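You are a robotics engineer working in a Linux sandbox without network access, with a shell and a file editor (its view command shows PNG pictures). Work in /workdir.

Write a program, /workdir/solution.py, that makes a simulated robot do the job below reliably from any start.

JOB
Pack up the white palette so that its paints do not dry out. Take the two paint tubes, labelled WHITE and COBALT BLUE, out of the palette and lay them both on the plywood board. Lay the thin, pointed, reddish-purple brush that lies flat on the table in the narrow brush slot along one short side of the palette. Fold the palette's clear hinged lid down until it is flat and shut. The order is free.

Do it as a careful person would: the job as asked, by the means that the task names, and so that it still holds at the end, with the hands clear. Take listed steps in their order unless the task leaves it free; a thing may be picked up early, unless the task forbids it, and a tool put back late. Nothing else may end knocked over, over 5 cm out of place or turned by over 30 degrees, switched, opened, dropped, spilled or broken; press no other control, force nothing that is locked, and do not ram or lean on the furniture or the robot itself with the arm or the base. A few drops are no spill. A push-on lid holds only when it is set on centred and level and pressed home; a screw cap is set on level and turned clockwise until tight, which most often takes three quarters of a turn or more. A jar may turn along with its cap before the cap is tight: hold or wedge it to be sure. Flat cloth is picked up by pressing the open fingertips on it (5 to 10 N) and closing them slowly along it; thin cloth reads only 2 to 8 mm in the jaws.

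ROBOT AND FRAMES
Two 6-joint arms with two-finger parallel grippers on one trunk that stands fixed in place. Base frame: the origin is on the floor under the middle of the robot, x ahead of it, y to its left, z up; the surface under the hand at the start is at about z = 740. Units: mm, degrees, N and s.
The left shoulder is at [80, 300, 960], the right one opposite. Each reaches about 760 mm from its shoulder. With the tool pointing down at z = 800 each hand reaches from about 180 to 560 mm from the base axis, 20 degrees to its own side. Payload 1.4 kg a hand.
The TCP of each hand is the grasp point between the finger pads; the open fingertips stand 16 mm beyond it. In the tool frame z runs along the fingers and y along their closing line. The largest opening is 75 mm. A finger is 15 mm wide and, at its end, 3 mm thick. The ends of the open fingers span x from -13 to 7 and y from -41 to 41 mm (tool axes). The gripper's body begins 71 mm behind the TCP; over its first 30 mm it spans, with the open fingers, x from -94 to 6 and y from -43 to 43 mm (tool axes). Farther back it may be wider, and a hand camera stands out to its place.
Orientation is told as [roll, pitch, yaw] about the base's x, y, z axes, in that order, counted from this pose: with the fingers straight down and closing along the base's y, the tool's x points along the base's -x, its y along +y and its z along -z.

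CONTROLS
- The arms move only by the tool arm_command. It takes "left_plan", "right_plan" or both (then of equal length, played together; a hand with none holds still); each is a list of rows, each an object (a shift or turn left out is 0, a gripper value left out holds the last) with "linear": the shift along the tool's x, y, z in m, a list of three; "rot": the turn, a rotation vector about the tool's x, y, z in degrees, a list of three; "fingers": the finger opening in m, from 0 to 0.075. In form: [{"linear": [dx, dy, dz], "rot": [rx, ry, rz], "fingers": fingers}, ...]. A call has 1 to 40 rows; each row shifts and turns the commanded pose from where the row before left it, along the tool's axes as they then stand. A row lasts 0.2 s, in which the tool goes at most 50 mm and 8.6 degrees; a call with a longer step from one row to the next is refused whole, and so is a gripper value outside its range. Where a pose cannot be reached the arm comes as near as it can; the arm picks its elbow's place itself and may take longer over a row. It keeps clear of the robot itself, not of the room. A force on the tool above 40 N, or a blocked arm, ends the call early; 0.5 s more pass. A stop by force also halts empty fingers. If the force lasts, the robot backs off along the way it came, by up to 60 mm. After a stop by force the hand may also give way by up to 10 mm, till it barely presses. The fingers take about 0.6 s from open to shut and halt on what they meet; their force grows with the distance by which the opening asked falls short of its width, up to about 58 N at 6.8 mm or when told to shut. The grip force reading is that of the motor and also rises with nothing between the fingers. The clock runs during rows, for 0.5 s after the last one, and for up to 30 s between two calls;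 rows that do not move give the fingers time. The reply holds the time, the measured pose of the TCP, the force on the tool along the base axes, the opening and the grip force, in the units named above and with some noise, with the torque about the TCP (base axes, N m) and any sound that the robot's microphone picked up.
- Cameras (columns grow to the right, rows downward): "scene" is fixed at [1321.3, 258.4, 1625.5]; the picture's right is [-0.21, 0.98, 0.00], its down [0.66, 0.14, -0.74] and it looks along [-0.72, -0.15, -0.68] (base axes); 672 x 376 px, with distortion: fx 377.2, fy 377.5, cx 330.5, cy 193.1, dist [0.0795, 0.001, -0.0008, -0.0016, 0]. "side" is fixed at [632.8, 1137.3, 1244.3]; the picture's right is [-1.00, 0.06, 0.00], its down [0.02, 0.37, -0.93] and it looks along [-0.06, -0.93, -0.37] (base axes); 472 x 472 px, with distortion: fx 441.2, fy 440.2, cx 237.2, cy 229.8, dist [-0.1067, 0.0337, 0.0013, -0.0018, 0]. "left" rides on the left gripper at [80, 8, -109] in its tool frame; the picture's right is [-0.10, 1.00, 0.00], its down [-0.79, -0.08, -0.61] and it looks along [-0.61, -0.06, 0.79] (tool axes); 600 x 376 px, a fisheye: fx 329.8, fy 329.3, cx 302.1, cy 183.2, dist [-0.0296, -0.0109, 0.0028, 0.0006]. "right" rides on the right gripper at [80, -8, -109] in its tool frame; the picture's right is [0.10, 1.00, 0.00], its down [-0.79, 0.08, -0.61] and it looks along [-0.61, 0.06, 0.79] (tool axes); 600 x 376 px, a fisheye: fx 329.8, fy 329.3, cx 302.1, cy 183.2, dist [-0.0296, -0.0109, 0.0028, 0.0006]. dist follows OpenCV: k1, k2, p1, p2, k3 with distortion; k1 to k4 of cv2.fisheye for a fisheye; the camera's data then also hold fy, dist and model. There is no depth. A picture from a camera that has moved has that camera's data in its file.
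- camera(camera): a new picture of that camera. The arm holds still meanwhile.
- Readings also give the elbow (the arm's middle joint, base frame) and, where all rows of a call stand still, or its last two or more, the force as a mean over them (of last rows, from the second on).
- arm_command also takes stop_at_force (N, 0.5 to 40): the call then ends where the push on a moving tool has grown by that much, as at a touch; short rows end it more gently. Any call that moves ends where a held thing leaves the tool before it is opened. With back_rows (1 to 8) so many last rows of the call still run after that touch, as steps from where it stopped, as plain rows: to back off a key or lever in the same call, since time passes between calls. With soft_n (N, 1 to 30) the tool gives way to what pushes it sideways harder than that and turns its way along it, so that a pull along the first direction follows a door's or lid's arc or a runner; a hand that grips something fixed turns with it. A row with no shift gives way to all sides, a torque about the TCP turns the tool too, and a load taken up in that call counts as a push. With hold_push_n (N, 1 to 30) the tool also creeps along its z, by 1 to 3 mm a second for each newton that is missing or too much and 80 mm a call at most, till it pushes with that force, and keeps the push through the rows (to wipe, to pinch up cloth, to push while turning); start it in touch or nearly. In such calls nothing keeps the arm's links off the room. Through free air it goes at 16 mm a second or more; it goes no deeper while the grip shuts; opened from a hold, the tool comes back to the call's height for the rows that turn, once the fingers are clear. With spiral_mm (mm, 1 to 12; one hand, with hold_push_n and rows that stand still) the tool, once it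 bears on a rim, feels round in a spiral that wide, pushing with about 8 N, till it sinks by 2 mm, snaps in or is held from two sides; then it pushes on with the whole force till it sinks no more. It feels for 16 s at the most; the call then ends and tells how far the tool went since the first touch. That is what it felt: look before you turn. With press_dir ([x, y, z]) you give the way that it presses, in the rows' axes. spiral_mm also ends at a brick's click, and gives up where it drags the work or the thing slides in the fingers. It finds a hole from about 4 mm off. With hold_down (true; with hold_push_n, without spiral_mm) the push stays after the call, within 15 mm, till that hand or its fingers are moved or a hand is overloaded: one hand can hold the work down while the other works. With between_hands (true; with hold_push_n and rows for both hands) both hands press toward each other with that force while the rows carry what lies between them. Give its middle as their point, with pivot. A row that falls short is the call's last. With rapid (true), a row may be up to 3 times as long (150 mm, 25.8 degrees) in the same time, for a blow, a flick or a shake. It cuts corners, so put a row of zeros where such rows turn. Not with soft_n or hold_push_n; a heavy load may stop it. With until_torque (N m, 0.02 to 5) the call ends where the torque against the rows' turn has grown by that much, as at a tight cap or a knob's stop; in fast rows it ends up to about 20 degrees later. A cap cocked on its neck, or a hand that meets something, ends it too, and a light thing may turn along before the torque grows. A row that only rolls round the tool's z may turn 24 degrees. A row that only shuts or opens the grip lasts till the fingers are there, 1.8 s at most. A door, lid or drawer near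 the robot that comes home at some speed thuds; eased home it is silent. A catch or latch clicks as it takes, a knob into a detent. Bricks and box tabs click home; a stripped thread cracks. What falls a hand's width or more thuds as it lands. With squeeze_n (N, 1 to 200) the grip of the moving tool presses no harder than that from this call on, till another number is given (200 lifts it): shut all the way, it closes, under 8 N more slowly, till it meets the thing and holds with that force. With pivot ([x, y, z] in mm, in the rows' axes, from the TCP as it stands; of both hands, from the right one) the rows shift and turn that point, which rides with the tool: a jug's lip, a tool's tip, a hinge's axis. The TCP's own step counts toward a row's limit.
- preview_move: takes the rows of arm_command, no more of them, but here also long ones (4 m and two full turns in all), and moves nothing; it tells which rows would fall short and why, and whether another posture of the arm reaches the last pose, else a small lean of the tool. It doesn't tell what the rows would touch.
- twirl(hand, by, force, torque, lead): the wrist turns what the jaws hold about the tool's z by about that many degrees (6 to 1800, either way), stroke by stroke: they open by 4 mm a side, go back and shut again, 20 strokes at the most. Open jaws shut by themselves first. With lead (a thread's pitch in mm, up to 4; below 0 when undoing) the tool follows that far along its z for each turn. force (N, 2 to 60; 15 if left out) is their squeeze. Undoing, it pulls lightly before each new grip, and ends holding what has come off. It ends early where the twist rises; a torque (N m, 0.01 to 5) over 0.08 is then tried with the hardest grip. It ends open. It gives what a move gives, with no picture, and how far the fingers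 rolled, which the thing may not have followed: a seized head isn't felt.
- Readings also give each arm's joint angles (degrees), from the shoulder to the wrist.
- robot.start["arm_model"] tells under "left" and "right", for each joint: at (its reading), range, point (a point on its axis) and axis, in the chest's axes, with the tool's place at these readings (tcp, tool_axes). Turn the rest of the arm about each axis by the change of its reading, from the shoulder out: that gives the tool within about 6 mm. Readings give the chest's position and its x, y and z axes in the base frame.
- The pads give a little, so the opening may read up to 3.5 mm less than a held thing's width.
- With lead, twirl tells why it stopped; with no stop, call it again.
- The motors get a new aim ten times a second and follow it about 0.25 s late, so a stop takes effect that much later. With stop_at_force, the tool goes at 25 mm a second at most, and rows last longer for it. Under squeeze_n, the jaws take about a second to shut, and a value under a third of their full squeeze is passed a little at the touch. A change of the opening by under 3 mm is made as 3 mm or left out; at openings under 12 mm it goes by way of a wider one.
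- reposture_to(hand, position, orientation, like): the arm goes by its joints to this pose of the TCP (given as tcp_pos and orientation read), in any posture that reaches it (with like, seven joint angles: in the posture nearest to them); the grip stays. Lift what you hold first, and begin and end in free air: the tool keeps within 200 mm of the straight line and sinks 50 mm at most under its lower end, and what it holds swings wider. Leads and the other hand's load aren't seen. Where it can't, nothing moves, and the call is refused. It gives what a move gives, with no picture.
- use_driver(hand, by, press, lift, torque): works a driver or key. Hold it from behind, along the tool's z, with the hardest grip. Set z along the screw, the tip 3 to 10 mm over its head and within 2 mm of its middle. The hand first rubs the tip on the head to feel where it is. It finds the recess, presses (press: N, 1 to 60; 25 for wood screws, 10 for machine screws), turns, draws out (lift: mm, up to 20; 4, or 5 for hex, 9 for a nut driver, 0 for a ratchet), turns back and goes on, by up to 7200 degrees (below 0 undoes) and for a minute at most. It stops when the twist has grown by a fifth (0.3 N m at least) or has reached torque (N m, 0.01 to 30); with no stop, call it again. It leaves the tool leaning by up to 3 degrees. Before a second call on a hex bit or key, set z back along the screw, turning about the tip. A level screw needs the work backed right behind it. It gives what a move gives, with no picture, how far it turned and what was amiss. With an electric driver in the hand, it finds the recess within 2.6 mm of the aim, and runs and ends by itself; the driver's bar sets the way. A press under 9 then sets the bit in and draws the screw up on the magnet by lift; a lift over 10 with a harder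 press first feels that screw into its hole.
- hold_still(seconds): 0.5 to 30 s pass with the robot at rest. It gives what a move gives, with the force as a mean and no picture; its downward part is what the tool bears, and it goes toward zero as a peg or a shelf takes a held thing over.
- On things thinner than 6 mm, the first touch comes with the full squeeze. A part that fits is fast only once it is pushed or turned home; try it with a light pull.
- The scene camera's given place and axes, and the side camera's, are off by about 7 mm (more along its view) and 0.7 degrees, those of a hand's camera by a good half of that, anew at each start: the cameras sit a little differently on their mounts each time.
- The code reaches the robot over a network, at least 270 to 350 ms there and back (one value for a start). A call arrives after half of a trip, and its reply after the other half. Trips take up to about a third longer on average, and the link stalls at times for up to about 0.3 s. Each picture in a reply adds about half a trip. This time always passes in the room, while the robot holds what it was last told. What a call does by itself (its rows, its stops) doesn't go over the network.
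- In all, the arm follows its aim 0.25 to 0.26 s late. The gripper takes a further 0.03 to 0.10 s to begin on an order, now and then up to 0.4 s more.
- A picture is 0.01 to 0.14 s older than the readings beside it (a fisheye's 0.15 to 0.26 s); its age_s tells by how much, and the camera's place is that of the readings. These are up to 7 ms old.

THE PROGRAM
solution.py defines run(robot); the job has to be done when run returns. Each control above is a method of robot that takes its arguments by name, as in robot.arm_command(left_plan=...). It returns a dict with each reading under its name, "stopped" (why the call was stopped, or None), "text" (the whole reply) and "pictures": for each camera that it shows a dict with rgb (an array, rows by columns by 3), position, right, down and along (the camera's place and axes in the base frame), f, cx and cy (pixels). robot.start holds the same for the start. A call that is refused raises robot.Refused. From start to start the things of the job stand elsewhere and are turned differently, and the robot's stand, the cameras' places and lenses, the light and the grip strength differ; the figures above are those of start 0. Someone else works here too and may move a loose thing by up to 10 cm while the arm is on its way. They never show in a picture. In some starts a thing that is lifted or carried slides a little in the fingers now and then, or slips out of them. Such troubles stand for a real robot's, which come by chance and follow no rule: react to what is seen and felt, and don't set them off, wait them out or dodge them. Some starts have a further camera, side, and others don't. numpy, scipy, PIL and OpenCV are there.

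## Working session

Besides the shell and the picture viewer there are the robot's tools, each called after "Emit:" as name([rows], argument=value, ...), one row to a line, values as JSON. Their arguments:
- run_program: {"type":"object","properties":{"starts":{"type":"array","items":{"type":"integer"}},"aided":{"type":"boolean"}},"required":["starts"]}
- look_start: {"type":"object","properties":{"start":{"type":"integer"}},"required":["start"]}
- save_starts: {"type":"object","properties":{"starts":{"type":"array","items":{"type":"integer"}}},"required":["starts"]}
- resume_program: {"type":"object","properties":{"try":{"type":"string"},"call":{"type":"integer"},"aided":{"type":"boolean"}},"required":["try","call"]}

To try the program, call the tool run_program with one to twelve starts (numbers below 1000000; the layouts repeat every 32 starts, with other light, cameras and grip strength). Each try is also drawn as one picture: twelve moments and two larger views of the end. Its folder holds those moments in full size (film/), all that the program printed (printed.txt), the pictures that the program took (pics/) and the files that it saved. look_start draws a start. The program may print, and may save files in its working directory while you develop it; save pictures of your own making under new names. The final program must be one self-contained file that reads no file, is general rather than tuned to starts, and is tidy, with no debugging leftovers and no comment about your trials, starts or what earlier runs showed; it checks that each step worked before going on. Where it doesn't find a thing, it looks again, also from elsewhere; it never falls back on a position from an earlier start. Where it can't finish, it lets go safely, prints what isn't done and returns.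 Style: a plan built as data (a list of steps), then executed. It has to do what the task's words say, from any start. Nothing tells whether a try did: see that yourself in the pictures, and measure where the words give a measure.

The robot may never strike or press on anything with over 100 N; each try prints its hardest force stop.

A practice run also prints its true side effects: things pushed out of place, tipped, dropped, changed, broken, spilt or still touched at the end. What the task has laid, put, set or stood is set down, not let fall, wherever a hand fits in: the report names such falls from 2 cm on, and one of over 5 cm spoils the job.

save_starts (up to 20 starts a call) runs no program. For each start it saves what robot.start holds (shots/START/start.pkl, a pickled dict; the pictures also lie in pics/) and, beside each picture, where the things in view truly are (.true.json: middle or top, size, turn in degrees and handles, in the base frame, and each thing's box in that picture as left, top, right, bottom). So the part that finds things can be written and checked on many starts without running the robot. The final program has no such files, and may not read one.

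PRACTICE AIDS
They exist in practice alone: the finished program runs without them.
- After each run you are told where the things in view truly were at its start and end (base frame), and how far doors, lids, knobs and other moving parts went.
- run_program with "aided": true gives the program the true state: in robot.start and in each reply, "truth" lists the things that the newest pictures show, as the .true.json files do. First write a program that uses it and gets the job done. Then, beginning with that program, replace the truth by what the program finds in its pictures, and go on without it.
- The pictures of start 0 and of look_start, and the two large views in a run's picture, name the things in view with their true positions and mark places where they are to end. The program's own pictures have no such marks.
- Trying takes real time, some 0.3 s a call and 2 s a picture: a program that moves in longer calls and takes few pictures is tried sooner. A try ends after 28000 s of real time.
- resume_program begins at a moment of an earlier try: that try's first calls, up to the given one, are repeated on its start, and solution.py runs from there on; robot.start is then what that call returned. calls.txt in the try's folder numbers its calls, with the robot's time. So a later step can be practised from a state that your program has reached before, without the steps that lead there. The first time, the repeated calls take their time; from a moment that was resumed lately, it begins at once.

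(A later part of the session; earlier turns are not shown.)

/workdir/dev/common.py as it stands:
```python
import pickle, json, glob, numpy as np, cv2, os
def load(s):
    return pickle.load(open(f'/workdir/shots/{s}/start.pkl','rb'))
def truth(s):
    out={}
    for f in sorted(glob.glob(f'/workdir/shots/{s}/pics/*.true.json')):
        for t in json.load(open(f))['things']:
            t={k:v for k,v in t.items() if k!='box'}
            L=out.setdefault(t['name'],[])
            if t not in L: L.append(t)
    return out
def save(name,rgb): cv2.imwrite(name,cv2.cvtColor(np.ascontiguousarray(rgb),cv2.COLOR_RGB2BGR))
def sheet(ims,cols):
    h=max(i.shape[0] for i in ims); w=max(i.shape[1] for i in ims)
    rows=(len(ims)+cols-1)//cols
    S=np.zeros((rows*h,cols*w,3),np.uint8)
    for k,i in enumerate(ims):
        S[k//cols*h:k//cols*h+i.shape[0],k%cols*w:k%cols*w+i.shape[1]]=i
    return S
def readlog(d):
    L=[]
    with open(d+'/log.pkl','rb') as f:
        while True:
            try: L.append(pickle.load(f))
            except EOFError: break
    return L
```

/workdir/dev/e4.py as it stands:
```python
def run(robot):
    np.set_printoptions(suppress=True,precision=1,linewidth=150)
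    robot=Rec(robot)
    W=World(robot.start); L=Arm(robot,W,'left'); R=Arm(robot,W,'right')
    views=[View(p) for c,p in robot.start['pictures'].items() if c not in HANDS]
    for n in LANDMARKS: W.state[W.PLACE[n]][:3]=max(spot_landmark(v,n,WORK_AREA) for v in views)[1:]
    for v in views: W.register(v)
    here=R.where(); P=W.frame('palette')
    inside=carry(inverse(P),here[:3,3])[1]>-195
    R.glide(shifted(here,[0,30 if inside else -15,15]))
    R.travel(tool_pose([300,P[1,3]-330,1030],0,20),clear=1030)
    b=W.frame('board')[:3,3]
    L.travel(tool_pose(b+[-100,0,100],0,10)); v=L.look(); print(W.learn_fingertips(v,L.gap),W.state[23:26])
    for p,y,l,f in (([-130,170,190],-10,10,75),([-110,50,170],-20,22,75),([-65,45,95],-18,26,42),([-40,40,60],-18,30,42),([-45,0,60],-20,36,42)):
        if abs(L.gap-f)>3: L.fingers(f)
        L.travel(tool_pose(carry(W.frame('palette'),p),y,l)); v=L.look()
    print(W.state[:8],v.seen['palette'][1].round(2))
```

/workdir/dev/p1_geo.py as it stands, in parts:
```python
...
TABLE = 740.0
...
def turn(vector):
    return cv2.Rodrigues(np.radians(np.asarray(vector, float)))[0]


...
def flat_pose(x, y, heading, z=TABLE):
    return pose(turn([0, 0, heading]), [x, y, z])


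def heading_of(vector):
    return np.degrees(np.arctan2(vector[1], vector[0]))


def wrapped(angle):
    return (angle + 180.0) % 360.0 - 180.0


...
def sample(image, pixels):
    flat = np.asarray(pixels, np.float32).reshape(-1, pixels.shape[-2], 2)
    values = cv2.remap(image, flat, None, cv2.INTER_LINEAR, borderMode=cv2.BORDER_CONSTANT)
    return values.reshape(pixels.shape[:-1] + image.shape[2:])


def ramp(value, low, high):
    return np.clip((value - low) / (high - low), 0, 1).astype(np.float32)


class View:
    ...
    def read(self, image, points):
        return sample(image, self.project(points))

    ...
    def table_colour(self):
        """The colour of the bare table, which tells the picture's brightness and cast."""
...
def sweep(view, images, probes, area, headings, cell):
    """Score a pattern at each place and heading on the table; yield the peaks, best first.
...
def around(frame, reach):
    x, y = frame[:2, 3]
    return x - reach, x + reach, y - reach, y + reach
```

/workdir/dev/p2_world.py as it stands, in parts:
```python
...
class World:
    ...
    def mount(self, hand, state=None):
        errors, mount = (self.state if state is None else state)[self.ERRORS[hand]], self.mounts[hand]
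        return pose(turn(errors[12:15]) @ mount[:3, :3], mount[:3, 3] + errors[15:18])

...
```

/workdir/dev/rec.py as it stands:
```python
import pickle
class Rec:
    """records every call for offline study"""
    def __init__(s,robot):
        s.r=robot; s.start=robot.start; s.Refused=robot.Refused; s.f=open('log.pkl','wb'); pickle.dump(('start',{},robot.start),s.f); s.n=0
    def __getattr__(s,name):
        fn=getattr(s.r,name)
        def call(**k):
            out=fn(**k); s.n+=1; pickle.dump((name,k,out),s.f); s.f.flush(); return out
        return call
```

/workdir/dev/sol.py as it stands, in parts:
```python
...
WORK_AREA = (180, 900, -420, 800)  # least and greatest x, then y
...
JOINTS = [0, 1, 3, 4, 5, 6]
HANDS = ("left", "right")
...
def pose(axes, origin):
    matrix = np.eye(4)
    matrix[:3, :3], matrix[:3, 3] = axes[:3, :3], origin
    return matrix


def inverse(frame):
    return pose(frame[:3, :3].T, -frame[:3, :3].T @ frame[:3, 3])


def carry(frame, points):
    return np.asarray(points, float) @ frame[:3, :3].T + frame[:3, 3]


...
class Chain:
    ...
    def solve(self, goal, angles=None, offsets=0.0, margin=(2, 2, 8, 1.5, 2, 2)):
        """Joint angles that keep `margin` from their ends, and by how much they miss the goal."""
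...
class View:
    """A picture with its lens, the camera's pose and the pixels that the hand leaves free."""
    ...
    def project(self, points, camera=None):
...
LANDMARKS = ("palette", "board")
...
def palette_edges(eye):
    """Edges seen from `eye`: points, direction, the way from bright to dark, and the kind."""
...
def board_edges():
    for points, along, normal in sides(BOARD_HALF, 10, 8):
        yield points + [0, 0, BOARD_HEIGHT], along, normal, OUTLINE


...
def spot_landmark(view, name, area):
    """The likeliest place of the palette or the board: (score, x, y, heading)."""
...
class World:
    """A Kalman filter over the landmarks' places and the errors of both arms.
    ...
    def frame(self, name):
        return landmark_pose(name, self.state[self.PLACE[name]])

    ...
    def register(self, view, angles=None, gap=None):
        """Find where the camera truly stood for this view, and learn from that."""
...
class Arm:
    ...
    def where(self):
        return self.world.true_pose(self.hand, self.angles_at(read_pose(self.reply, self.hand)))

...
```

View /workdir/start0/pics/000_scene.png

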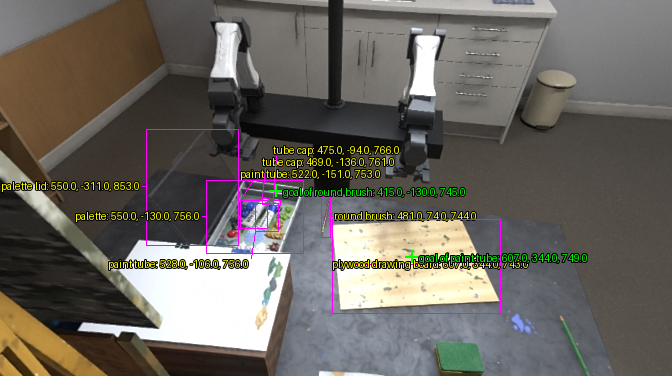

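```bash
cd /workdir/dev; sed -i "s/W.state\[W.PLACE\[n\]\]\[:3\]=max(spot_landmark(v,n,WORK_AREA) for v in views)\[1:\]/W.state[W.PLACE[n]][:3]=spot_landmark(View(robot.start['pictures']['scene']),n,WORK_AREA)[1:]/" e4.py; cat p1_geo.py p2_world.py p4_arm.py > sol.py; cat sol.py rec.py e4.py > ../solution.py; python -c "
import sys; sys.path.insert(0,'/workdir'); import solution"
```

```text
(no output)
```

Emit:
run_program(starts=[0,5,22], aided=true)

```text
start 0: the program ran to its end; ended at 26 s after 15 calls; force stops 0; side effects: none; picture: runs/007_start0/film.png
truly, at the start (base frame, mm): round brush middle [481.0, 74.0, 744.0], turned 3.0 degrees; palette brush slot top [415.0, -130.0, 745.0], turned 90.0 degrees; paint tube middle [522.0, -151.0, 753.0], turned -106.0 degrees; plywood drawing board middle [607.0, 344.0, 743.0], turned -164.0 degrees; paint tube middle [528.0, -106.0, 756.0], turned -102.0 degrees; palette lid middle [550.0, -311.0, 853.0], turned to 109.0 degrees (shut 0.0, open 109.0); tube cap middle [469.0, -136.0, 761.0], turned -106.0 degrees; tube cap middle [475.0, -94.0, 766.0], turned -102.0 degrees; palette middle [550.0, -130.0, 756.0], turned 90.0 degrees
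truly, at the end (base frame, mm): round brush middle [481.0, 74.0, 744.0], turned 3.0 degrees; palette brush slot top [415.0, -130.0, 745.0], turned 90.0 degrees; paint tube middle [522.0, -151.0, 753.0], turned -106.0 degrees; plywood drawing board middle [607.0, 344.0, 743.0], turned -164.0 degrees; paint tube middle [528.0, -106.0, 756.0], turned -102.0 degrees; palette lid middle [550.0, -311.0, 853.0], turned to 109.0 degrees (shut 0.0, open 109.0); tube cap middle [469.0, -136.0, 761.0], turned -106.0 degrees; tube cap middle [475.0, -94.0, 766.0], turned -102.0 degrees; palette middle [550.0, -130.0, 756.0], turned 90.0 degrees; lower paint drawer middle [885.0, -140.0, 769.0], slid to 0.0 (shut 0.0, open 155.0); upper paint drawer middle [885.0, -140.0, 835.0], slid to 0.0 (shut 0.0, open 155.0); test board middle [905.0, -137.0, 890.0], turned -175.0 degrees; paint chest middle [917.0, -138.0, 814.0], turned -175.0 degrees
truly, parts that move: palette lid turns from 0 (shut) to 109 (open) degrees: 109 at the start, 109 to 109 on the way, 109 at the end; upper paint drawer slides from 0 (shut) to 155 (open) mm: 0 at the start, 0 to 0 on the way, 0 at the end; lower paint drawer slides from 0 (shut) to 155 (open) mm: 0 at the start, 0 to 0 on the way, 0 at the end
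False [ 1.   0.1 -0.4]
[ 546.2 -136.     0.2    0.1  603.7  338.9   15.5    0. ] 0.95

start 5: the program ran to its end; ended at 29 s after 15 calls; force stops 0; side effects: none; picture: runs/007_start5/film.png
truly, at the start (base frame, mm): round brush middle [422.0, 99.0, 744.0], turned -174.0 degrees; palette brush slot top [313.0, -131.0, 745.0], turned 90.0 degrees; paint tube middle [438.0, -144.0, 753.0], turned -110.0 degrees; plywood drawing board middle [419.0, 386.0, 743.0], turned 157.0 degrees; paint tube middle [441.0, -99.0, 754.0], turned -107.0 degrees; palette lid middle [449.0, -312.0, 853.0], turned to 109.0 degrees (shut 0.0, open 109.0); tube cap middle [386.0, -125.0, 761.0], turned -110.0 degrees; palette middle [449.0, -131.0, 756.0], turned 90.0 degrees; tube cap middle [388.0, -83.0, 762.0], turned -107.0 degrees; upper paint drawer middle [785.0, -140.0, 835.0], slid to 0.0 (shut 0.0, open 155.0); lower paint drawer middle [785.0, -140.0, 769.0], slid to 0.0 (shut 0.0, open 155.0); test board middle [805.0, -137.0, 890.0], turned -175.0 degrees; sponge middle [780.0, 470.0, 756.0]
truly, at the end (base frame, mm): round brush middle [422.0, 99.0, 744.0], turned -174.0 degrees; palette brush slot top [313.0, -131.0, 745.0], turned 90.0 degrees; paint tube middle [438.0, -144.0, 753.0], turned -110.0 degrees; plywood drawing board middle [419.0, 386.0, 743.0], turned 157.0 degrees; paint tube middle [441.0, -99.0, 754.0], turned -107.0 degrees; palette lid middle [449.0, -312.0, 853.0], turned to 109.0 degrees (shut 0.0, open 109.0); tube cap middle [386.0, -125.0, 761.0], turned -110.0 degrees; palette middle [449.0, -131.0, 756.0], turned 90.0 degrees; tube cap middle [388.0, -83.0, 762.0], turned -107.0 degrees; upper paint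 drawer middle [785.0, -140.0, 835.0], slid to 0.0 (shut 0.0, open 155.0); lower paint drawer middle [785.0, -140.0, 769.0], slid to 0.0 (shut 0.0, open 155.0); test board middle [805.0, -137.0, 890.0], turned -175.0 degrees; paint chest middle [817.0, -138.0, 814.0], turned -175.0 degrees
truly, parts that move: palette lid turns from 0 (shut) to 109 (open) degrees: 109 at the start, 109 to 109 on the way, 109 at the end; upper paint drawer slides from 0 (shut) to 155 (open) mm: 0 at the start, 0 to 0 on the way, 0 at the end; lower paint drawer slides from 0 (shut) to 155 (open) mm: 0 at the start, 0 to 0 on the way, 0 at the end
True [-2.9 -1.6  3.6]
[ 445.6 -133.6    0.     0.2  417.1  384.4  157.    -0. ] 0.95

start 22: the program ran to its end; ended at 26 s after 15 calls; force stops 0; side effects: none; picture: runs/007_start22/film.png
truly, at the start (base frame, mm): round brush middle [506.0, 79.0, 744.0], turned 138.0 degrees; palette brush slot top [315.0, -82.0, 747.0], turned 90.0 degrees; paint tube middle [435.0, -106.0, 755.0], turned -100.0 degrees; plywood drawing board middle [495.0, 464.0, 743.0], turned 175.0 degrees; paint tube middle [442.0, -54.0, 756.0], turned -114.0 degrees; palette lid middle [450.0, -264.0, 851.0], turned to 109.0 degrees (shut 0.0, open 109.0); tube cap middle [381.0, -97.0, 762.0], turned -100.0 degrees; palette middle [450.0, -83.0, 758.0], turned 90.0 degrees; tube cap middle [392.0, -32.0, 764.0], turned -114.0 degrees; upper paint drawer middle [785.0, -90.0, 835.0], slid to 0.0 (shut 0.0, open 155.0); lower paint drawer middle [785.0, -90.0, 769.0], slid to 0.0 (shut 0.0, open 155.0); test board middle [805.0, -87.0, 890.0], turned -175.0 degrees
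truly, at the end (base frame, mm): round brush middle [506.0, 79.0, 744.0], turned 138.0 degrees; palette brush slot top [315.0, -82.0, 747.0], turned 90.0 degrees; paint tube middle [435.0, -106.0, 755.0], turned -100.0 degrees; plywood drawing board middle [495.0, 464.0, 743.0], turned 175.0 degrees; paint tube middle [442.0, -54.0, 756.0], turned -114.0 degrees; palette lid middle [450.0, -264.0, 851.0], turned to 109.0 degrees (shut 0.0, open 109.0); tube cap middle [381.0, -97.0, 762.0], turned -100.0 degrees; palette middle [450.0, -83.0, 758.0], turned 90.0 degrees; tube cap middle [392.0, -32.0, 764.0], turned -114.0 degrees; upper paint drawer middle [785.0, -90.0, 835.0], slid to 0.0 (shut 0.0, open 155.0); lower paint drawer middle [785.0, -90.0, 769.0], slid to 0.0 (shut 0.0, open 155.0); test board middle [805.0, -87.0, 890.0], turned -175.0 degrees; paint chest middle [817.0, -88.0, 814.0], turned -175.0 degrees
truly, parts that move: palette lid turns from 0 (shut) to 109 (open) degrees: 109 at the start, 109 to 109 on the way, 109 at the end; upper paint drawer slides from 0 (shut) to 155 (open) mm: 0 at the start, 0 to 0 on the way, 0 at the end; lower paint drawer slides from 0 (shut) to 155 (open) mm: 0 at the start, 0 to 0 on the way, 0 at the end
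True [-4.1 -5.5  8.6]
[446.8 -82.6   0.4   1.1 492.8 465.7 175.3  -0. ] 0.93
```

```bash
cd /workdir/dev; cat > rp.py <<'EOF'
from common import *
import sol
from sol import *
def big(im,k): return cv2.resize(im,None,fx=k,fy=k,interpolation=cv2.INTER_CUBIC)
def line(im,uv,col,k=1):
    cv2.polylines(im,[np.clip(((uv+.5)*k-.5)*16,-1e6,1e6).astype(np.int32)],False,col,1,cv2.LINE_AA,4)
def dots(im,uv,col,k=1):
    for p in np.clip((uv+.5)*k-.5,-1e4,1e4): cv2.circle(im,(int(p[0]*16),int(p[1]*16)),10,col,-1,cv2.LINE_AA,4)
def views_of(d):
    """registers all pictures of a run again; yields (view, world, truth, reply)"""
    L=readlog(d); st=L[0][2]; W=World(st); last=st
    sc=View(st['pictures']['scene'])
    for n in LANDMARKS: W.state[W.PLACE[n]][:3]=spot_landmark(sc,n,WORK_AREA)[1:]
    for c,p in st['pictures'].items():
        if c not in HANDS:
            v=View(p); v.raw=p['rgb']; v.cam=c; W.register(v); yield v,W,st.get('truth'),st
    for n,k,o in L[1:]:
        if n!='camera':
            if 'time' in o: last=o
            continue
        h=k['camera']; p=o['pictures'][h]
        if h in HANDS:
            v=View(p,h); ang=W.chains[h].solve(v.pose@inverse(W.mounts[h]),np.array(last[h+'_joint angles'])[JOINTS],margin=-1)[0]
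            W.register(v,ang,last[h+'_finger_gap']); v.angles=ang
        else: v=View(p); W.register(v)
        v.raw=p['rgb']; v.cam=h
        yield v,W,o.get('truth'),last
def overlay(v,W,k=1):
    im=big(np.array(v.raw),k) if k!=1 else np.array(v.raw)
    P=W.frame('palette'); eye=carry(inverse(P),v.pose[:3,3])
    for pts,_,_,kind in palette_edges(eye): dots(im,v.project(carry(P,pts)),[(255,0,0),(0,255,0),(0,128,255)][kind],k)
    for pts,_,_,kind in board_edges(): dots(im,v.project(carry(W.frame('board'),pts)),(255,0,0),k)
    return im
EOF
cat > t2.py <<'EOF'
from rp import *; import sys,time
np.set_printoptions(precision=1,suppress=True,linewidth=170)
ims=[]; t=time.time()
for v,W,T,r in views_of('../runs/'+sys.argv[1]):
    print(v.cam,{k:(int(a),round(b,2)) for k,(a,b) in v.seen.items()},W.state[:8],round(time.time()-t,2)); t=time.time()
    if v.hand: ims.append(overlay(v,W))
print(W.state[8:26]); save('sc.png',sheet(ims[:6],2))
EOF
python t2.py 007_start0
```

```text
scene {'palette': (136, np.float64(0.71)), 'board': (140, np.float64(0.93))} [ 542.9 -144.6    0.9   -0.   597.4  333.3   16.1   -0. ] 0.28
side {'palette': (136, np.float64(0.6)), 'board': (140, np.float64(0.96))} [ 543.4 -135.6    0.2    0.4  601.1  340.9   15.5   -0. ] 0.2
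left {'palette': (41, np.float64(0.51)), 'board': (87, np.float64(0.98))} [ 546.2 -135.7    0.3    0.4  603.8  340.2   15.4   -0. ] 0.92
left {'palette': (109, np.float64(0.95)), 'board': (57, np.float64(0.86))} [ 546.2 -134.2    0.     0.1  604.2  341.1   15.4   -0. ] 0.04
left {'palette': (95, np.float64(0.78)), 'board': (41, np.float64(0.93))} [ 548.9 -134.1    0.1    0.1  606.8  340.7   15.5    0. ] 0.04
left {'palette': (82, np.float64(0.95)), 'board': (37, np.float64(0.89))} [ 548.3 -135.9    0.2    0.1  604.7  339.    15.6    0. ] 0.07
left {'palette': (76, np.float64(0.93)), 'board': (20, np.float64(0.9))} [ 547.2 -135.8    0.2    0.1  604.   338.9   15.5    0. ] 0.03
left {'palette': (79, np.float64(0.95)), 'board': (0, np.float64(0.0))} [ 546.2 -136.     0.2    0.1  603.7  338.9   15.5    0. ] 0.03
[-0.6  0.6  0.5 -2.  -3.   3.7 -3.5  6.3  1.3  1.5 -0.3 -2.6  0.3 -0.6 -0.1  1.  -0.7 -3.2]
```

View /workdir/dev/sc.png

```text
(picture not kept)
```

```bash
cd /workdir/dev; cat > t3.py <<'EOF'
from rp import *; import sys,time
np.set_printoptions(precision=1,suppress=True,linewidth=170)
for d in sorted(glob.glob('../runs/004*')+glob.glob('../runs/007*')):
    out=[]; t=time.time()
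    for v,W,T,r in views_of(d):
        out.append(v.cam[0]+'/'.join(f'{b*100:.0f}' if a>=20 else '-' for a,b in v.seen.values()))
    s=int(d.split('start')[1]); T=truth(s); a=T['palette'][0]; b=T['plywood drawing board'][0]
    e=W.state[:8]-(a['centre'][:2]+[a['yaw']-90,0]+b['centre'][:2]+[b['yaw'],0]); e[6]=wrapped(2*e[6])/2
    print(d[8:],' '.join(out),'\n   ',e,W.state[8:26],round(time.time()-t,1))
EOF
python t3.py
```

```text
004_start1 s92/82 s38/92 l52/95 l50/100 l46/97 l46/99 l96/98 l92/94 l93/95 l94/- l94/- l87/- l93/- l88/- l83/- l95/- l95/97 l46/97 l91/90 l95/94 r55/97 r93/98 r96/98 r97/97 r88/- r91/100 r86/98 
    [ 0.7  0.2  0.   0.1 -0.1 -0.6 -0.1 -0. ] [ 0.5 -0.   0.3 -2.4  1.8  0.7 -6.2 -1.3  0.   1.7 -0.6 -2.   0.1 -0.2 -0.   0.7 -0.2 -3.1] 3.8
004_start18 s74/97 s50/98 l58/97 l55/96 l58/99 l56/96 l98/98 l95/- l98/- l93/- l95/- l96/- l94/- l88/- l87/- l88/- l94/96 l48/95 l94/87 l99/100 r96/95 r84/99 r91/97 r96/- r96/- r91/94 r84/96 
    [-2.1 -0.2 -0.1  1.  -2.6 -0.8  0.2 -0. ] [ 0.2  0.3  0.2  0.5  1.3 -1.7  4.3 -3.7 -0.2 -0.6 -0.9 -0.9 -0.1 -0.7  0.1 -1.  -0.6 -0.8] 2.9
004_start2 s74/91 s44/99 l53/100 l54/97 l49/98 l54/100 l98/100 l94/- l95/- l95/- l95/- l98/- l95/- l90/- l96/- l91/- l96/100 l47/92 l93/100 l97/96 r88/89 r73/78 r88/98 r96/- r93/- r71/95 r76/89 
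    [ 0.1 -2.4 -0.4  0.   2.9 -2.1 -0.9 -0. ] [-0.4  0.3  0.  -2.  -3.9  2.4 -3.6 10.1  0.5  5.  -0.  -3.6 -0.2 -0.6 -0.   3.6 -0.3 -6.9] 3.1
004_start29 s71/98 s49/98 l55/99 l58/97 l58/100 l52/100 l100/97 l93/95 l90/100 l92/- l89/- l94/- l97/- l95/- l89/- l96/- l84/97 l52/97 l97/100 l96/98 r76/74 r84/88 r94/85 r89/94 r83/85 r88/73 r83/95 
    [-5.3 -2.5 -0.3  0.1 -4.9 -3.4  0.  -0. ] [-0.1 -0.   0.4 -0.4 -0.3 -0.3 -4.  -1.8 -0.9 -2.7 -0.4 -0.5  0.  -0.3  0.1 -0.8 -1.1  0.3] 3.3
004_start7 s87/99 s49/98 l52/98 l52/99 l52/95 l52/100 l92/98 l90/88 l93/94 l87/- l88/- l98/- l75/- l93/- l88/- l88/- l96/86 l53/95 l94/96 l93/95 r86/95 r85/94 r91/96 r92/94 r89/- r85/88 r85/91 
    [-4.2 -2.5 -0.4  0.1 -2.3 -3.5 -0.4 -0. ] [ 0.   0.1  0.2 -1.1 -0.6  0.7 -3.9  0.6 -0.9  0.4  1.9 -0.6  0.1 -0.2 -0.1  0.7  0.7  0.4] 2.9
004_start8 s46/96 s57/94 l52/97 l46/100 l50/100 l52/98 l96/91 l97/93 l98/97 l95/- l95/- l89/- l95/- l97/- l90/- l92/- l93/95 l62/93 l87/95 l98/91 r87/93 r85/95 r93/100 r97/100 r95/100 r92/96 r80/100 
    [-1.2  1.1  0.2  0.1 -3.3  0.5  0.1 -0. ] [ 0.6 -0.2  0.5  0.1  2.6  1.6  1.3 -3.4 -0.3  0.6 -0.4 -2.4  0.   0.1 -0.   1.5 -0.4 -5.6] 3.0
007_start0 s71/93 s60/96 l51/98 l95/86 l78/93 l95/89 l93/90 l95/- 
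    [-3.8 -6.   0.2  0.1 -3.3 -5.1 -0.5  0. ] [-0.6  0.6  0.5 -2.  -3.   3.7 -3.5  6.3  1.3  1.5 -0.3 -2.6  0.3 -0.6 -0.1  1.  -0.7 -3.2] 1.5
007_start22 s71/97 s41/99 l86/100 l96/78 l96/100 l87/- l96/- l94/- 
    [-6.   4.8  0.3  1.1 -4.   6.   0.2 -0. ] [ 0.5  0.3  0.4  4.6  0.1  1.9 16.7  1.9 -0.7 -2.3 -1.4  1.6 -0.5 -0.2  0.   0.5 -1.9  4.3] 1.6
007_start5 s54/86 s43/98 l47/97 l92/95 l87/- l94/- l93/- l96/- 
    [-5.5 -1.2 -0.   0.1 -3.5 -0.1 -0.1 -0. ] [ 0.4  0.3  0.   2.7  0.6  0.   8.1  0.3 -0.4 -1.  -1.6  0.3 -0.5 -0.5  0.1  1.1 -1.3  1.1] 1.7
```

```bash
cd /workdir/dev; cat > cache.py <<'EOF'
from rp import *; import sys,copy
out=[]
for d in sorted(sum((glob.glob('../runs/'+p) for p in sys.argv[2:]),[])):
    s=int(d.split('start')[1])
    for i,(v,W,T,r) in enumerate(views_of(d)):
        out.append(dict(run=d[8:],i=i,s=s,cam=v.cam,raw=np.array(v.raw),pose=v.pose,free=v.free.astype(bool),lens=(v.focal,v.centre,v.dist,v.fisheye),P=W.frame('palette'),B=W.frame('board'),T=T,seen=v.seen,gap=r.get(v.cam+'_finger_gap'),mount=W.mount(v.cam) if v.hand else None))
pickle.dump(out,open(sys.argv[1],'wb'))
EOF
cat >> rp.py <<'EOF'
def unpack(c):
    f,ce,di,fi=c['lens']; p=c['pose']
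    v=View(dict(rgb=c['raw'],f=f[0],fy=f[1],cx=ce[0],cy=ce[1],dist=di,model='fisheye' if fi else '',right=p[:3,0],down=p[:3,1],along=p[:3,2],position=p[:3,3]),c['cam'] if c['cam'] in HANDS else None)
    v.free=c['free'].astype(np.float32); v.raw=c['raw']; v.seen=c['seen']; return v
def true_map(c):
    """maps true base coordinates to the filter's frame"""
    T=truth(c['s']%32 if c['s']>=40 else c['s']); a=T['palette'][0]
    P=c['P']; return flat_pose(P[0,3],P[1,3],heading_of(P[:3,0]))@inverse(flat_pose(*a['centre'][:2],a['yaw']-90)),T
EOF
python cache.py c1.pkl '004*' '007*'; cat > t4.py <<'EOF'
from rp import *
C=pickle.load(open('c1.pkl','rb'))
ims=[]
for c in C:
    if (c['run'][:3]=='004' and c['i'] in (8,)) or (c['run'][:3]=='007' and c['i'] in (4,)):
        v=unpack(c); M,T=true_map(c); ce=carry(M,np.mean([t['centre'] for t in T['paint tube']],0))
        u=v.project(ce[None])[0].astype(int); print(c['run'],carry(inverse(c['P']),v.pose[:3,3]).round(),v.table_colour().round())
        im=np.pad(v.raw,((100,100),(100,100),(0,0)))[u[1]+100-70:u[1]+100+70,u[0]+100-70:u[0]+100+70]
        ims.append(big(im,3))
save('sc.png',sheet(ims,3))
EOF
python t4.py
```

```text
004_start1 [-193.   60.  183.] [57. 55. 55.]
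004_start18 [-177.   70.  179.] [45. 52. 57.]
004_start2 [-198.   70.  190.] [57. 56. 57.]
004_start29 [-176.   75.  185.] [51. 47. 47.]
004_start7 [-184.   70.  181.] [51. 51. 52.]
004_start8 [-192.   61.  189.] [63. 60. 58.]
007_start0 [-217.   97.  248.] [73. 76. 84.]
007_start22 [-212.   94.  234.] [70. 71. 70.]
007_start5 [-213.   96.  237.] [64. 65. 67.]
```

View /workdir/dev/sc.png

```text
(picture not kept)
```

```bash
cd /workdir/dev; cat > p3_find.py <<'EOF'
# ---------------------------------------------------------------- tubes and brush

# A thing's frame lies in its middle, with x toward the tube's cap or the brush's bristles.
TUBE_SHAPE = np.array([[-56, 19.5, 0.5], [-10, 16.5, 7.5], [38, 13, 13], [49, 9, 9], [61.5, 9, 9]])  # x, half y, half z
TUBE_RISE, TUBE_PITCH = 8.0, 8.0
BRUSH_SHAPE = np.array([[-95.5, 1.7], [15, 4.0], [42, 3.6], [73, 2.6], [95.5, 1.0]])  # x, radius
BRUSH_HALF, BRUSH_RISE, FERRULE_X = 95.5, 4.0, (42.0, 73.0)


@dataclass
class Sighting:
    score: float
    frame: np.ndarray
    name: str


def rod_pose(x, y, z, heading, pitch=0.0):
    return pose(turn([0, 0, heading]) @ turn([0, -pitch, 0]), [x, y, z])


def grid(xs, ys=(0,), zs=(0,)):
    return np.array(list(itertools.product(xs, ys, zs)), float)


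def climb(score, start, steps):
    """The nearest peak of `score`: its place and its height."""
    simplex = np.r_[[start], start + np.diag(steps)]
    options = {"initial_simplex": simplex, "xatol": 0.1, "fatol": 1e-3, "maxfev": 60 * len(start)}
    result = minimize(lambda place: -score(place), start, method="Nelder-Mead", options=options)
    return result.x, -result.fun


class TubeFinder:
    """Finds pale, lettered things with the outline of a tube."""

    def __init__(self, view):
        self.view = view
        self.colour = view.rgb / view.table_colour()
        low, high = self.colour.min(2), self.colour.max(2)
        self.pale = ramp(low, 1.15, 1.9) * ramp(1 - low / (high + 1e-3), 0.26, 0.1)
        self.blue = ramp(1 - self.colour[..., :2].max(2) / (self.colour[..., 2] + 1e-3), 0.25, 0.45) * ramp(high, 0.8, 1.4)

    def candidates(self, area, floor, count):
        z = floor + TUBE_RISE
        flanks = np.r_[grid((-45, -30, -15), (-24, 24), (z - 4,)), grid((5, 20, 35), (-20, 20), (z + 4,)),
                       grid((55,), (-15, 15), (z + 8,))]
        probes = [("pale", grid((-45, -30, -15, 0), (-11, 0, 11), (z,)), 0.5),
                  ("label", grid((15, 30), (-7, 0, 7), (z + 8,)), 0.3),
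                  ("pale", grid((52, 58), (-3, 3), (z + 8,)), 0.3),
                  ("pale", flanks[flanks[:, 1] > 0], -0.3), ("pale", flanks[flanks[:, 1] < 0], -0.3),
                  ("pale", grid((-64, -70), (-10, 0, 10), (z - 8,)), -0.25),
                  ("pale", grid((76, 82), (-4, 4), (z + 8,)), -0.15)]
        images = {"pale": self.pale - 0.4, "label": np.maximum(self.pale, self.blue) - 0.4}
        return itertools.islice(sweep(self.view, images, probes, area, np.arange(-180, 180, 8), 3), count)

    def outline(self, frame):
        """The two flanks, the crimp and the cap, each as points and the outline's direction there."""
        eye = carry(inverse(frame), self.view.pose[:3, 3])
        up = eye * [0, 1, 1] / np.hypot(*eye[1:])
        across = np.cross(up, [1, 0, 0])

        def flank(xs, side):
            wide, high = (np.interp(xs, TUBE_SHAPE[:, 0], TUBE_SHAPE[:, i]) for i in (1, 2))
            return grid(xs) + side * np.hypot(wide * across[1], high * across[2])[:, None] * across

        arc = np.radians(np.linspace(20, 160, 6))[:, None]
        face = [61.5, 0, 0] + 9 * (np.cos(arc) * across - np.sign(eye[0] - 61.5) * np.sin(arc) * up)
        body = np.linspace(-54, 38, 17)
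        return [flank(body, 1), flank(body, -1), grid((-56,), np.linspace(-17, 17, 8)),
                np.r_[flank([50, 55, 60], 1), face, flank([60, 55, 50], -1)]]

    def edges(self, frame):
        """How clear each part of the outline is, from 0 to 1; a hidden part counts as unclear."""
        parts = self.outline(frame)
        corners = self.view.project(carry(frame, np.concatenate(parts)))
        normals = np.diff(corners, axis=0)[:, ::-1] * [-1, 1]
        normals *= 1.5 / (np.linalg.norm(normals, axis=1)[:, None] + 1e-9)
        pixels = (corners[1:] + corners[:-1]) / 2 + np.multiply.outer([1, -1], normals)
        one, other = np.log(sample(self.colour, pixels) + 0.5)
        step = np.abs((one - other).mean(1)) + 1.5 * np.ptp(one - other, axis=1)
        clear = np.where(sample(self.view.free, pixels).min(0) > 0.99, step / (step + 0.25), 0.3)
        ends = np.cumsum([len(part) for part in parts])
        return np.array([clear[end - len(part):end - 1].mean() for part, end in zip(parts, ends)])

    def on_top(self, image, frame, xs):
        points = grid(xs, np.linspace(-0.6, 0.6, 13), (0.8,))
        for i in (1, 2):
            points[:, i] *= np.interp(points[:, 0], TUBE_SHAPE[:, 0], TUBE_SHAPE[:, i])
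        points = carry(frame, points)
        values = self.view.read(image, points)[self.view.read(self.view.free, points) > 0.99]
        return values if len(values) else np.zeros(1)

    def judge(self, frame):
        edges = self.edges(frame)
        band = self.on_top(self.blue, frame, range(16, 31, 2)).mean()
        letters = self.on_top(self.view.grey, frame, range(-48, -5, 2))
        ink = 1 - np.percentile(letters, 8) / (np.percentile(letters, 80) + 1e-3)
        marks = [self.on_top(self.pale, frame, range(-48, 8, 4)).mean(), self.on_top(self.pale, frame, (53, 58)).mean(),
                 max(band, self.on_top(self.pale, frame, range(16, 31, 2)).mean()), 0.2 + 0.8 * ramp(ink, 0.05, 0.2)]
        score = np.exp(np.log(np.r_[ramp(edges, 0.15, 0.6), marks] + 1e-3).mean())
        return Sighting(score, frame, "blue tube" if band > 0.4 else "white tube")

    def find(self, area, floor, count=6):
        """Sightings of tubes that lie `floor` above the table, best first."""
        def frame(place):
            x, y, heading, lift = place
            return rod_pose(x, y, TABLE + floor + TUBE_RISE + lift, heading, TUBE_PITCH + lift)

        def score(place):
            return self.edges(frame(place)) @ [0.3, 0.3, 0.15, 0.25] - 0.001 * (place[3] - 0.5) ** 2

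        places = [climb(score, np.r_[place, 0.5], [2, 2, 3, 1])[0] for _, *place in self.candidates(area, floor, count)]
        return sorted((self.judge(frame(place)) for place in places), key=lambda sighting: -sighting.score)


class BrushFinder:
    """Finds the purple handle with the brass ferrule at its end."""

    def __init__(self, view):
        self.view = view
        red, green, blue = np.moveaxis(view.rgb / view.table_colour(), 2, 0)
        self.purple = ramp((red - green) / (red + green + 0.3), 0.06, 0.4) * ramp((blue - green) / (np.abs(red - green) + 0.1), -0.05, 0.12)
        self.brass = ramp((green - blue) / (green + blue + 0.3), 0.03, 0.25) * ramp(red - green, -0.05, 0.05)

    def candidates(self, area, floor, count):
        z, handle = (floor + BRUSH_RISE,), np.linspace(-88, 36, 14)
        probes = [("purple", grid(handle, (0,), z), 1), ("purple", grid(handle[::2], (-10, 10), z), -1),
                  ("purple", grid((-112, -104, 50, 58, 66), (0,), z), -0.3), ("brass", grid((48, 57, 66), (0,), z), 0.15)]
        images = {"purple": self.purple, "brass": self.brass}
        return itertools.islice(sweep(self.view, images, probes, area, np.arange(-180, 180, 3), 3), count)

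    def strip(self, image, frame, xs, offsets):
        """The picture along the brush (rows) and across it (columns), and where that is in view."""
        across = np.cross(frame[:3, 0], self.view.pose[:3, 3] - frame[:3, 3])
        points = carry(frame, grid(xs))[:, None] + offsets[..., None] * across / np.linalg.norm(across)
        pixels = self.view.project(points)
        return sample(image, pixels), sample(self.view.free, pixels).min(1) > 0.99
EOF
cat p1_geo.py p2_world.py p3_find.py > sol.py; printf '\n\n' >> sol.py; cat p4_arm.py >> sol.py
cat > t5.py <<'EOF'
from rp import *; import time,sys
np.set_printoptions(precision=1,suppress=True,linewidth=170)
C=pickle.load(open('c1.pkl','rb'))
ims=[]; E=[]
for c in C:
    if c['cam']!='left' or c['seen']['palette'][1]<.7: continue
    v=unpack(c); M,T=true_map(c)
    tr=[]
    for t in T['paint tube']:
        ce=carry(M,t['centre']); cap=min((carry(M,k['centre']) for k in T['tube cap']),key=lambda k:abs(np.linalg.norm(k-ce)-55.5))
        tr.append(rod_pose(*ce,t['yaw']-90+heading_of(M[:3,0]),90-t['tilt']))
    vis=[v.read(v.free,carry(f,grid(np.linspace(-56,66,12),(-12,12)))).mean() for f in tr]
    t0=time.time(); F=TubeFinder(v); S=F.find(around(c['P'],170),5); dt=time.time()-t0
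    out=[]; false=0
    for f,vi in zip(tr,vis):
        m=[s for s in S if np.linalg.norm(s.frame[:3,3]-f[:3,3])<14 and s.frame[:3,0]@f[:3,0]>.9]
        if m:
            e=np.r_[carry(inverse(f),carry(m[0].frame,[15,0,0])),wrapped(heading_of(m[0].frame[:3,0])-heading_of(f[:3,0]))]
            out.append(f'{m[0].name[0]} {m[0].score:.2f} v{vi:.1f} {e}'); E.append(np.r_[vi,m[0].score,e])
        else: out.append(f'MISS v{vi:.1f}'); E.append(np.r_[vi,0,0,0,0,0])
    fs=[s for s in S if all(np.linalg.norm(s.frame[:3,3]-f[:3,3])>30 for f in tr)]
    if min(vis)>.95 and (len(sys.argv)>1 or 'MISS' in str(out) or (fs and fs[0].score>.5)): print(c['run'],c['i'],*out,'false',round(fs[0].score,2) if fs else 0,round(dt,1))
E=np.array(E); G=E[E[:,0]>.95]; print(len(G),np.percentile(G[:,1],[0,2,10,50])*100); G=G[G[:,1]>0]; print(G[:,2:].mean(0),G[:,2:].std(0),np.abs(G[:,2:]).max(0))
EOF
python t5.py
```

```text
004_start1 7 w 1.00 v1.0 [15.1 -0.2  0.6 -0.5] b 1.00 v1.0 [14.7 -0.3  0.3  1. ] false 0.79 0.3
004_start1 9 w 0.99 v1.0 [14.5 -0.1 -0.  -0.3] b 1.00 v1.0 [13.8 -0.3 -0.   0.8] false 0.65 0.3
004_start1 10 w 0.97 v1.0 [13.9 -0.2 -0.1 -0.1] b 0.96 v1.0 [12.5 -0.2 -1.4  0.7] false 0.7 0.2
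004_start1 18 w 1.00 v1.0 [15.5 -0.1  0.7 -0.9] b 0.99 v1.0 [15.3 -0.5  0.2  1.2] false 0.63 0.2
004_start18 7 w 1.00 v1.0 [13.2  0.4 -0.8 -0.6] b 1.00 v1.0 [13.3 -0.2 -0.9  0.3] false 0.78 0.2
004_start18 9 w 0.82 v1.0 [15.5  0.8 -1.6 -0. ] w 0.78 v1.0 [9.1 0.8 1.9 0.9] false 0.71 0.2
004_start18 10 w 0.88 v1.0 [15.3 -0.4  0.1 -1.1] b 1.00 v1.0 [11.9  0.3 -2.   0.1] false 0.73 0.2
004_start18 11 w 0.94 v1.0 [13.5  0.7 -0.8 -0.9] b 0.99 v1.0 [10.9  0.2 -2.2  0.2] false 0.67 0.2
004_start18 18 w 1.00 v1.0 [12.6  0.9 -0.9 -0.6] b 1.00 v1.0 [13.2  0.3 -1.   0.2] false 0.69 0.2
004_start2 7 w 1.00 v1.0 [16.1 -0.   1.1 -0.6] b 1.00 v1.0 [14.9 -0.2  0.4  0.8] false 0.8 0.2
004_start2 8 w 1.00 v1.0 [14.6 -0.   0.2 -0.3] b 1.00 v1.0 [14.8 -0.2  0.   0.9] false 0.7 0.2
004_start2 9 w 0.89 v1.0 [22.1 -0.5  1.2 -1. ] b 1.00 v1.0 [12.6 -0.2 -1.   0.8] false 0.75 0.2
004_start2 13 w 1.00 v1.0 [15.9 -1.8  0.8 -0.6] b 1.00 v1.0 [14.6 -1.6 -0.1  0.6] false 0.74 0.2
004_start2 14 w 0.99 v1.0 [15.  -1.6  0.1 -0.1] w 0.65 v1.0 [ 6.2 -2.8  1.3  0.4] false 0.73 0.2
004_start2 18 w 1.00 v1.0 [15.5 -0.3  0.9 -0.7] b 1.00 v1.0 [14.8 -0.2 -0.6  1.1] false 0.7 0.2
004_start29 7 w 1.00 v1.0 [14.9  0.1  0.7  0.1] b 1.00 v1.0 [13.3 -0.9 -0.4  0.7] false 0.75 0.2
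004_start29 9 w 0.93 v1.0 [16.5 -0.7  1.6 -0.2] b 1.00 v1.0 [12.9 -0.5 -0.5  0.5] false 0.69 0.2
004_start29 10 w 0.84 v1.0 [21.4  1.  -0.9  1.1] b 0.77 v1.0 [ 8.8 -3.3  1.4  3.9] false 0.68 0.2
004_start29 11 w 0.91 v1.0 [16.2 -0.6  1.6  0. ] b 0.81 v1.0 [11.7 -3.4  1.5  3.7] false 0.71 0.2
004_start29 18 w 1.00 v1.0 [15.1 -0.4  1.  -0.4] b 0.99 v1.0 [14.9 -0.6 -0.7  0.9] false 0.77 0.2
004_start7 7 w 1.00 v1.0 [14.8 -0.2  0.3 -0.6] b 1.00 v1.0 [14.7 -0.3  0.1  0.9] false 0.71 0.2
004_start7 9 w 0.99 v1.0 [14.3 -0.3 -0.1 -0.3] b 1.00 v1.0 [14.  -0.4 -0.2  0.7] false 0.64 0.2
004_start7 10 w 0.98 v1.0 [13.   0.1 -0.3  0.1] b 0.95 v1.0 [14.  -0.1 -0.4  0.5] false 0.73 0.2
004_start7 11 w 0.98 v1.0 [13.3  0.2 -0.3  0.8] b 0.98 v1.0 [13.1 -0.  -0.7  0.8] false 0.72 0.2
004_start7 18 w 1.00 v1.0 [15.  -0.1  0.7 -0.6] b 1.00 v1.0 [15.2 -0.2 -0.   0.7] false 0.57 0.2
004_start8 7 w 1.00 v1.0 [15.1 -0.1  0.4 -0.3] b 1.00 v1.0 [15.  -0.3  0.4  0.9] false 0.78 0.2
004_start8 8 w 1.00 v1.0 [14.5 -0.1  0.  -0.3] b 1.00 v1.0 [14.1 -0.2  0.8  1.1] false 0.73 0.2
004_start8 9 w 0.99 v1.0 [13.2  0.3 -0.4 -0. ] b 1.00 v1.0 [13.1 -0.2 -0.5  0.8] false 0.75 0.2
004_start8 11 w 0.99 v1.0 [13.1  0.5 -0.5 -0.1] b 1.00 v1.0 [12.6  0.1 -0.7  0.7] false 0.66 0.2
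004_start8 13 w 1.00 v1.0 [16.1 -1.4  1.  -0.6] b 1.00 v1.0 [15.2 -1.2  0.5  0.8] false 0.73 0.2
004_start8 14 w 1.00 v1.0 [15.5 -1.5  0.6 -0.5] b 1.00 v1.0 [13.8 -1.  -0.7  1. ] false 0.61 0.2
004_start8 18 w 1.00 v1.0 [15.6  0.   0.9 -0.8] b 1.00 v1.0 [14.9 -0.  -0.1  1.1] false 0.64 0.2
007_start0 4 w 0.98 v1.0 [14.9  0.1  0.4 -0.4] b 0.99 v1.0 [13.2  0.3 -1.6 -0.1] false 0.78 0.2
007_start0 7 w 0.59 v1.0 [11.8 -3.2  6.   1.8] b 0.66 v1.0 [ 6.7 -0.9 -1.7  6.8] false 0.6 0.2
007_start22 4 w 0.99 v1.0 [14.3  1.6 -0.6 -0.3] b 1.00 v1.0 [13.6  1.4 -1.1  0. ] false 0.75 0.2
007_start22 5 w 0.99 v1.0 [13.2  1.9 -1.2 -0.2] b 1.00 v1.0 [12.   1.3 -2.  -0.1] false 0.68 0.2
007_start22 7 w 0.96 v1.0 [11.2  2.9 -2.2  0.7] b 0.90 v1.0 [13.3  1.4 -1.2 -0.2] false 0.55 0.2
007_start5 4 w 0.99 v1.0 [14.9 -0.2  0.3 -0.5] b 1.00 v1.0 [14.4 -0.6 -0.   0.9] false 0.69 0.2
007_start5 7 w 0.94 v1.0 [13.5  0.2 -0.2 -0.1] b 0.98 v1.0 [13.  -0.2 -0.7  0.5] false 0.51 0.2
119 [ 0.  65.2 88.8 99.7]
[14.3 -0.5  0.1  0.2] [2.1 1.1 1.1 1.1] [22.1  3.4  6.   6.8]
```

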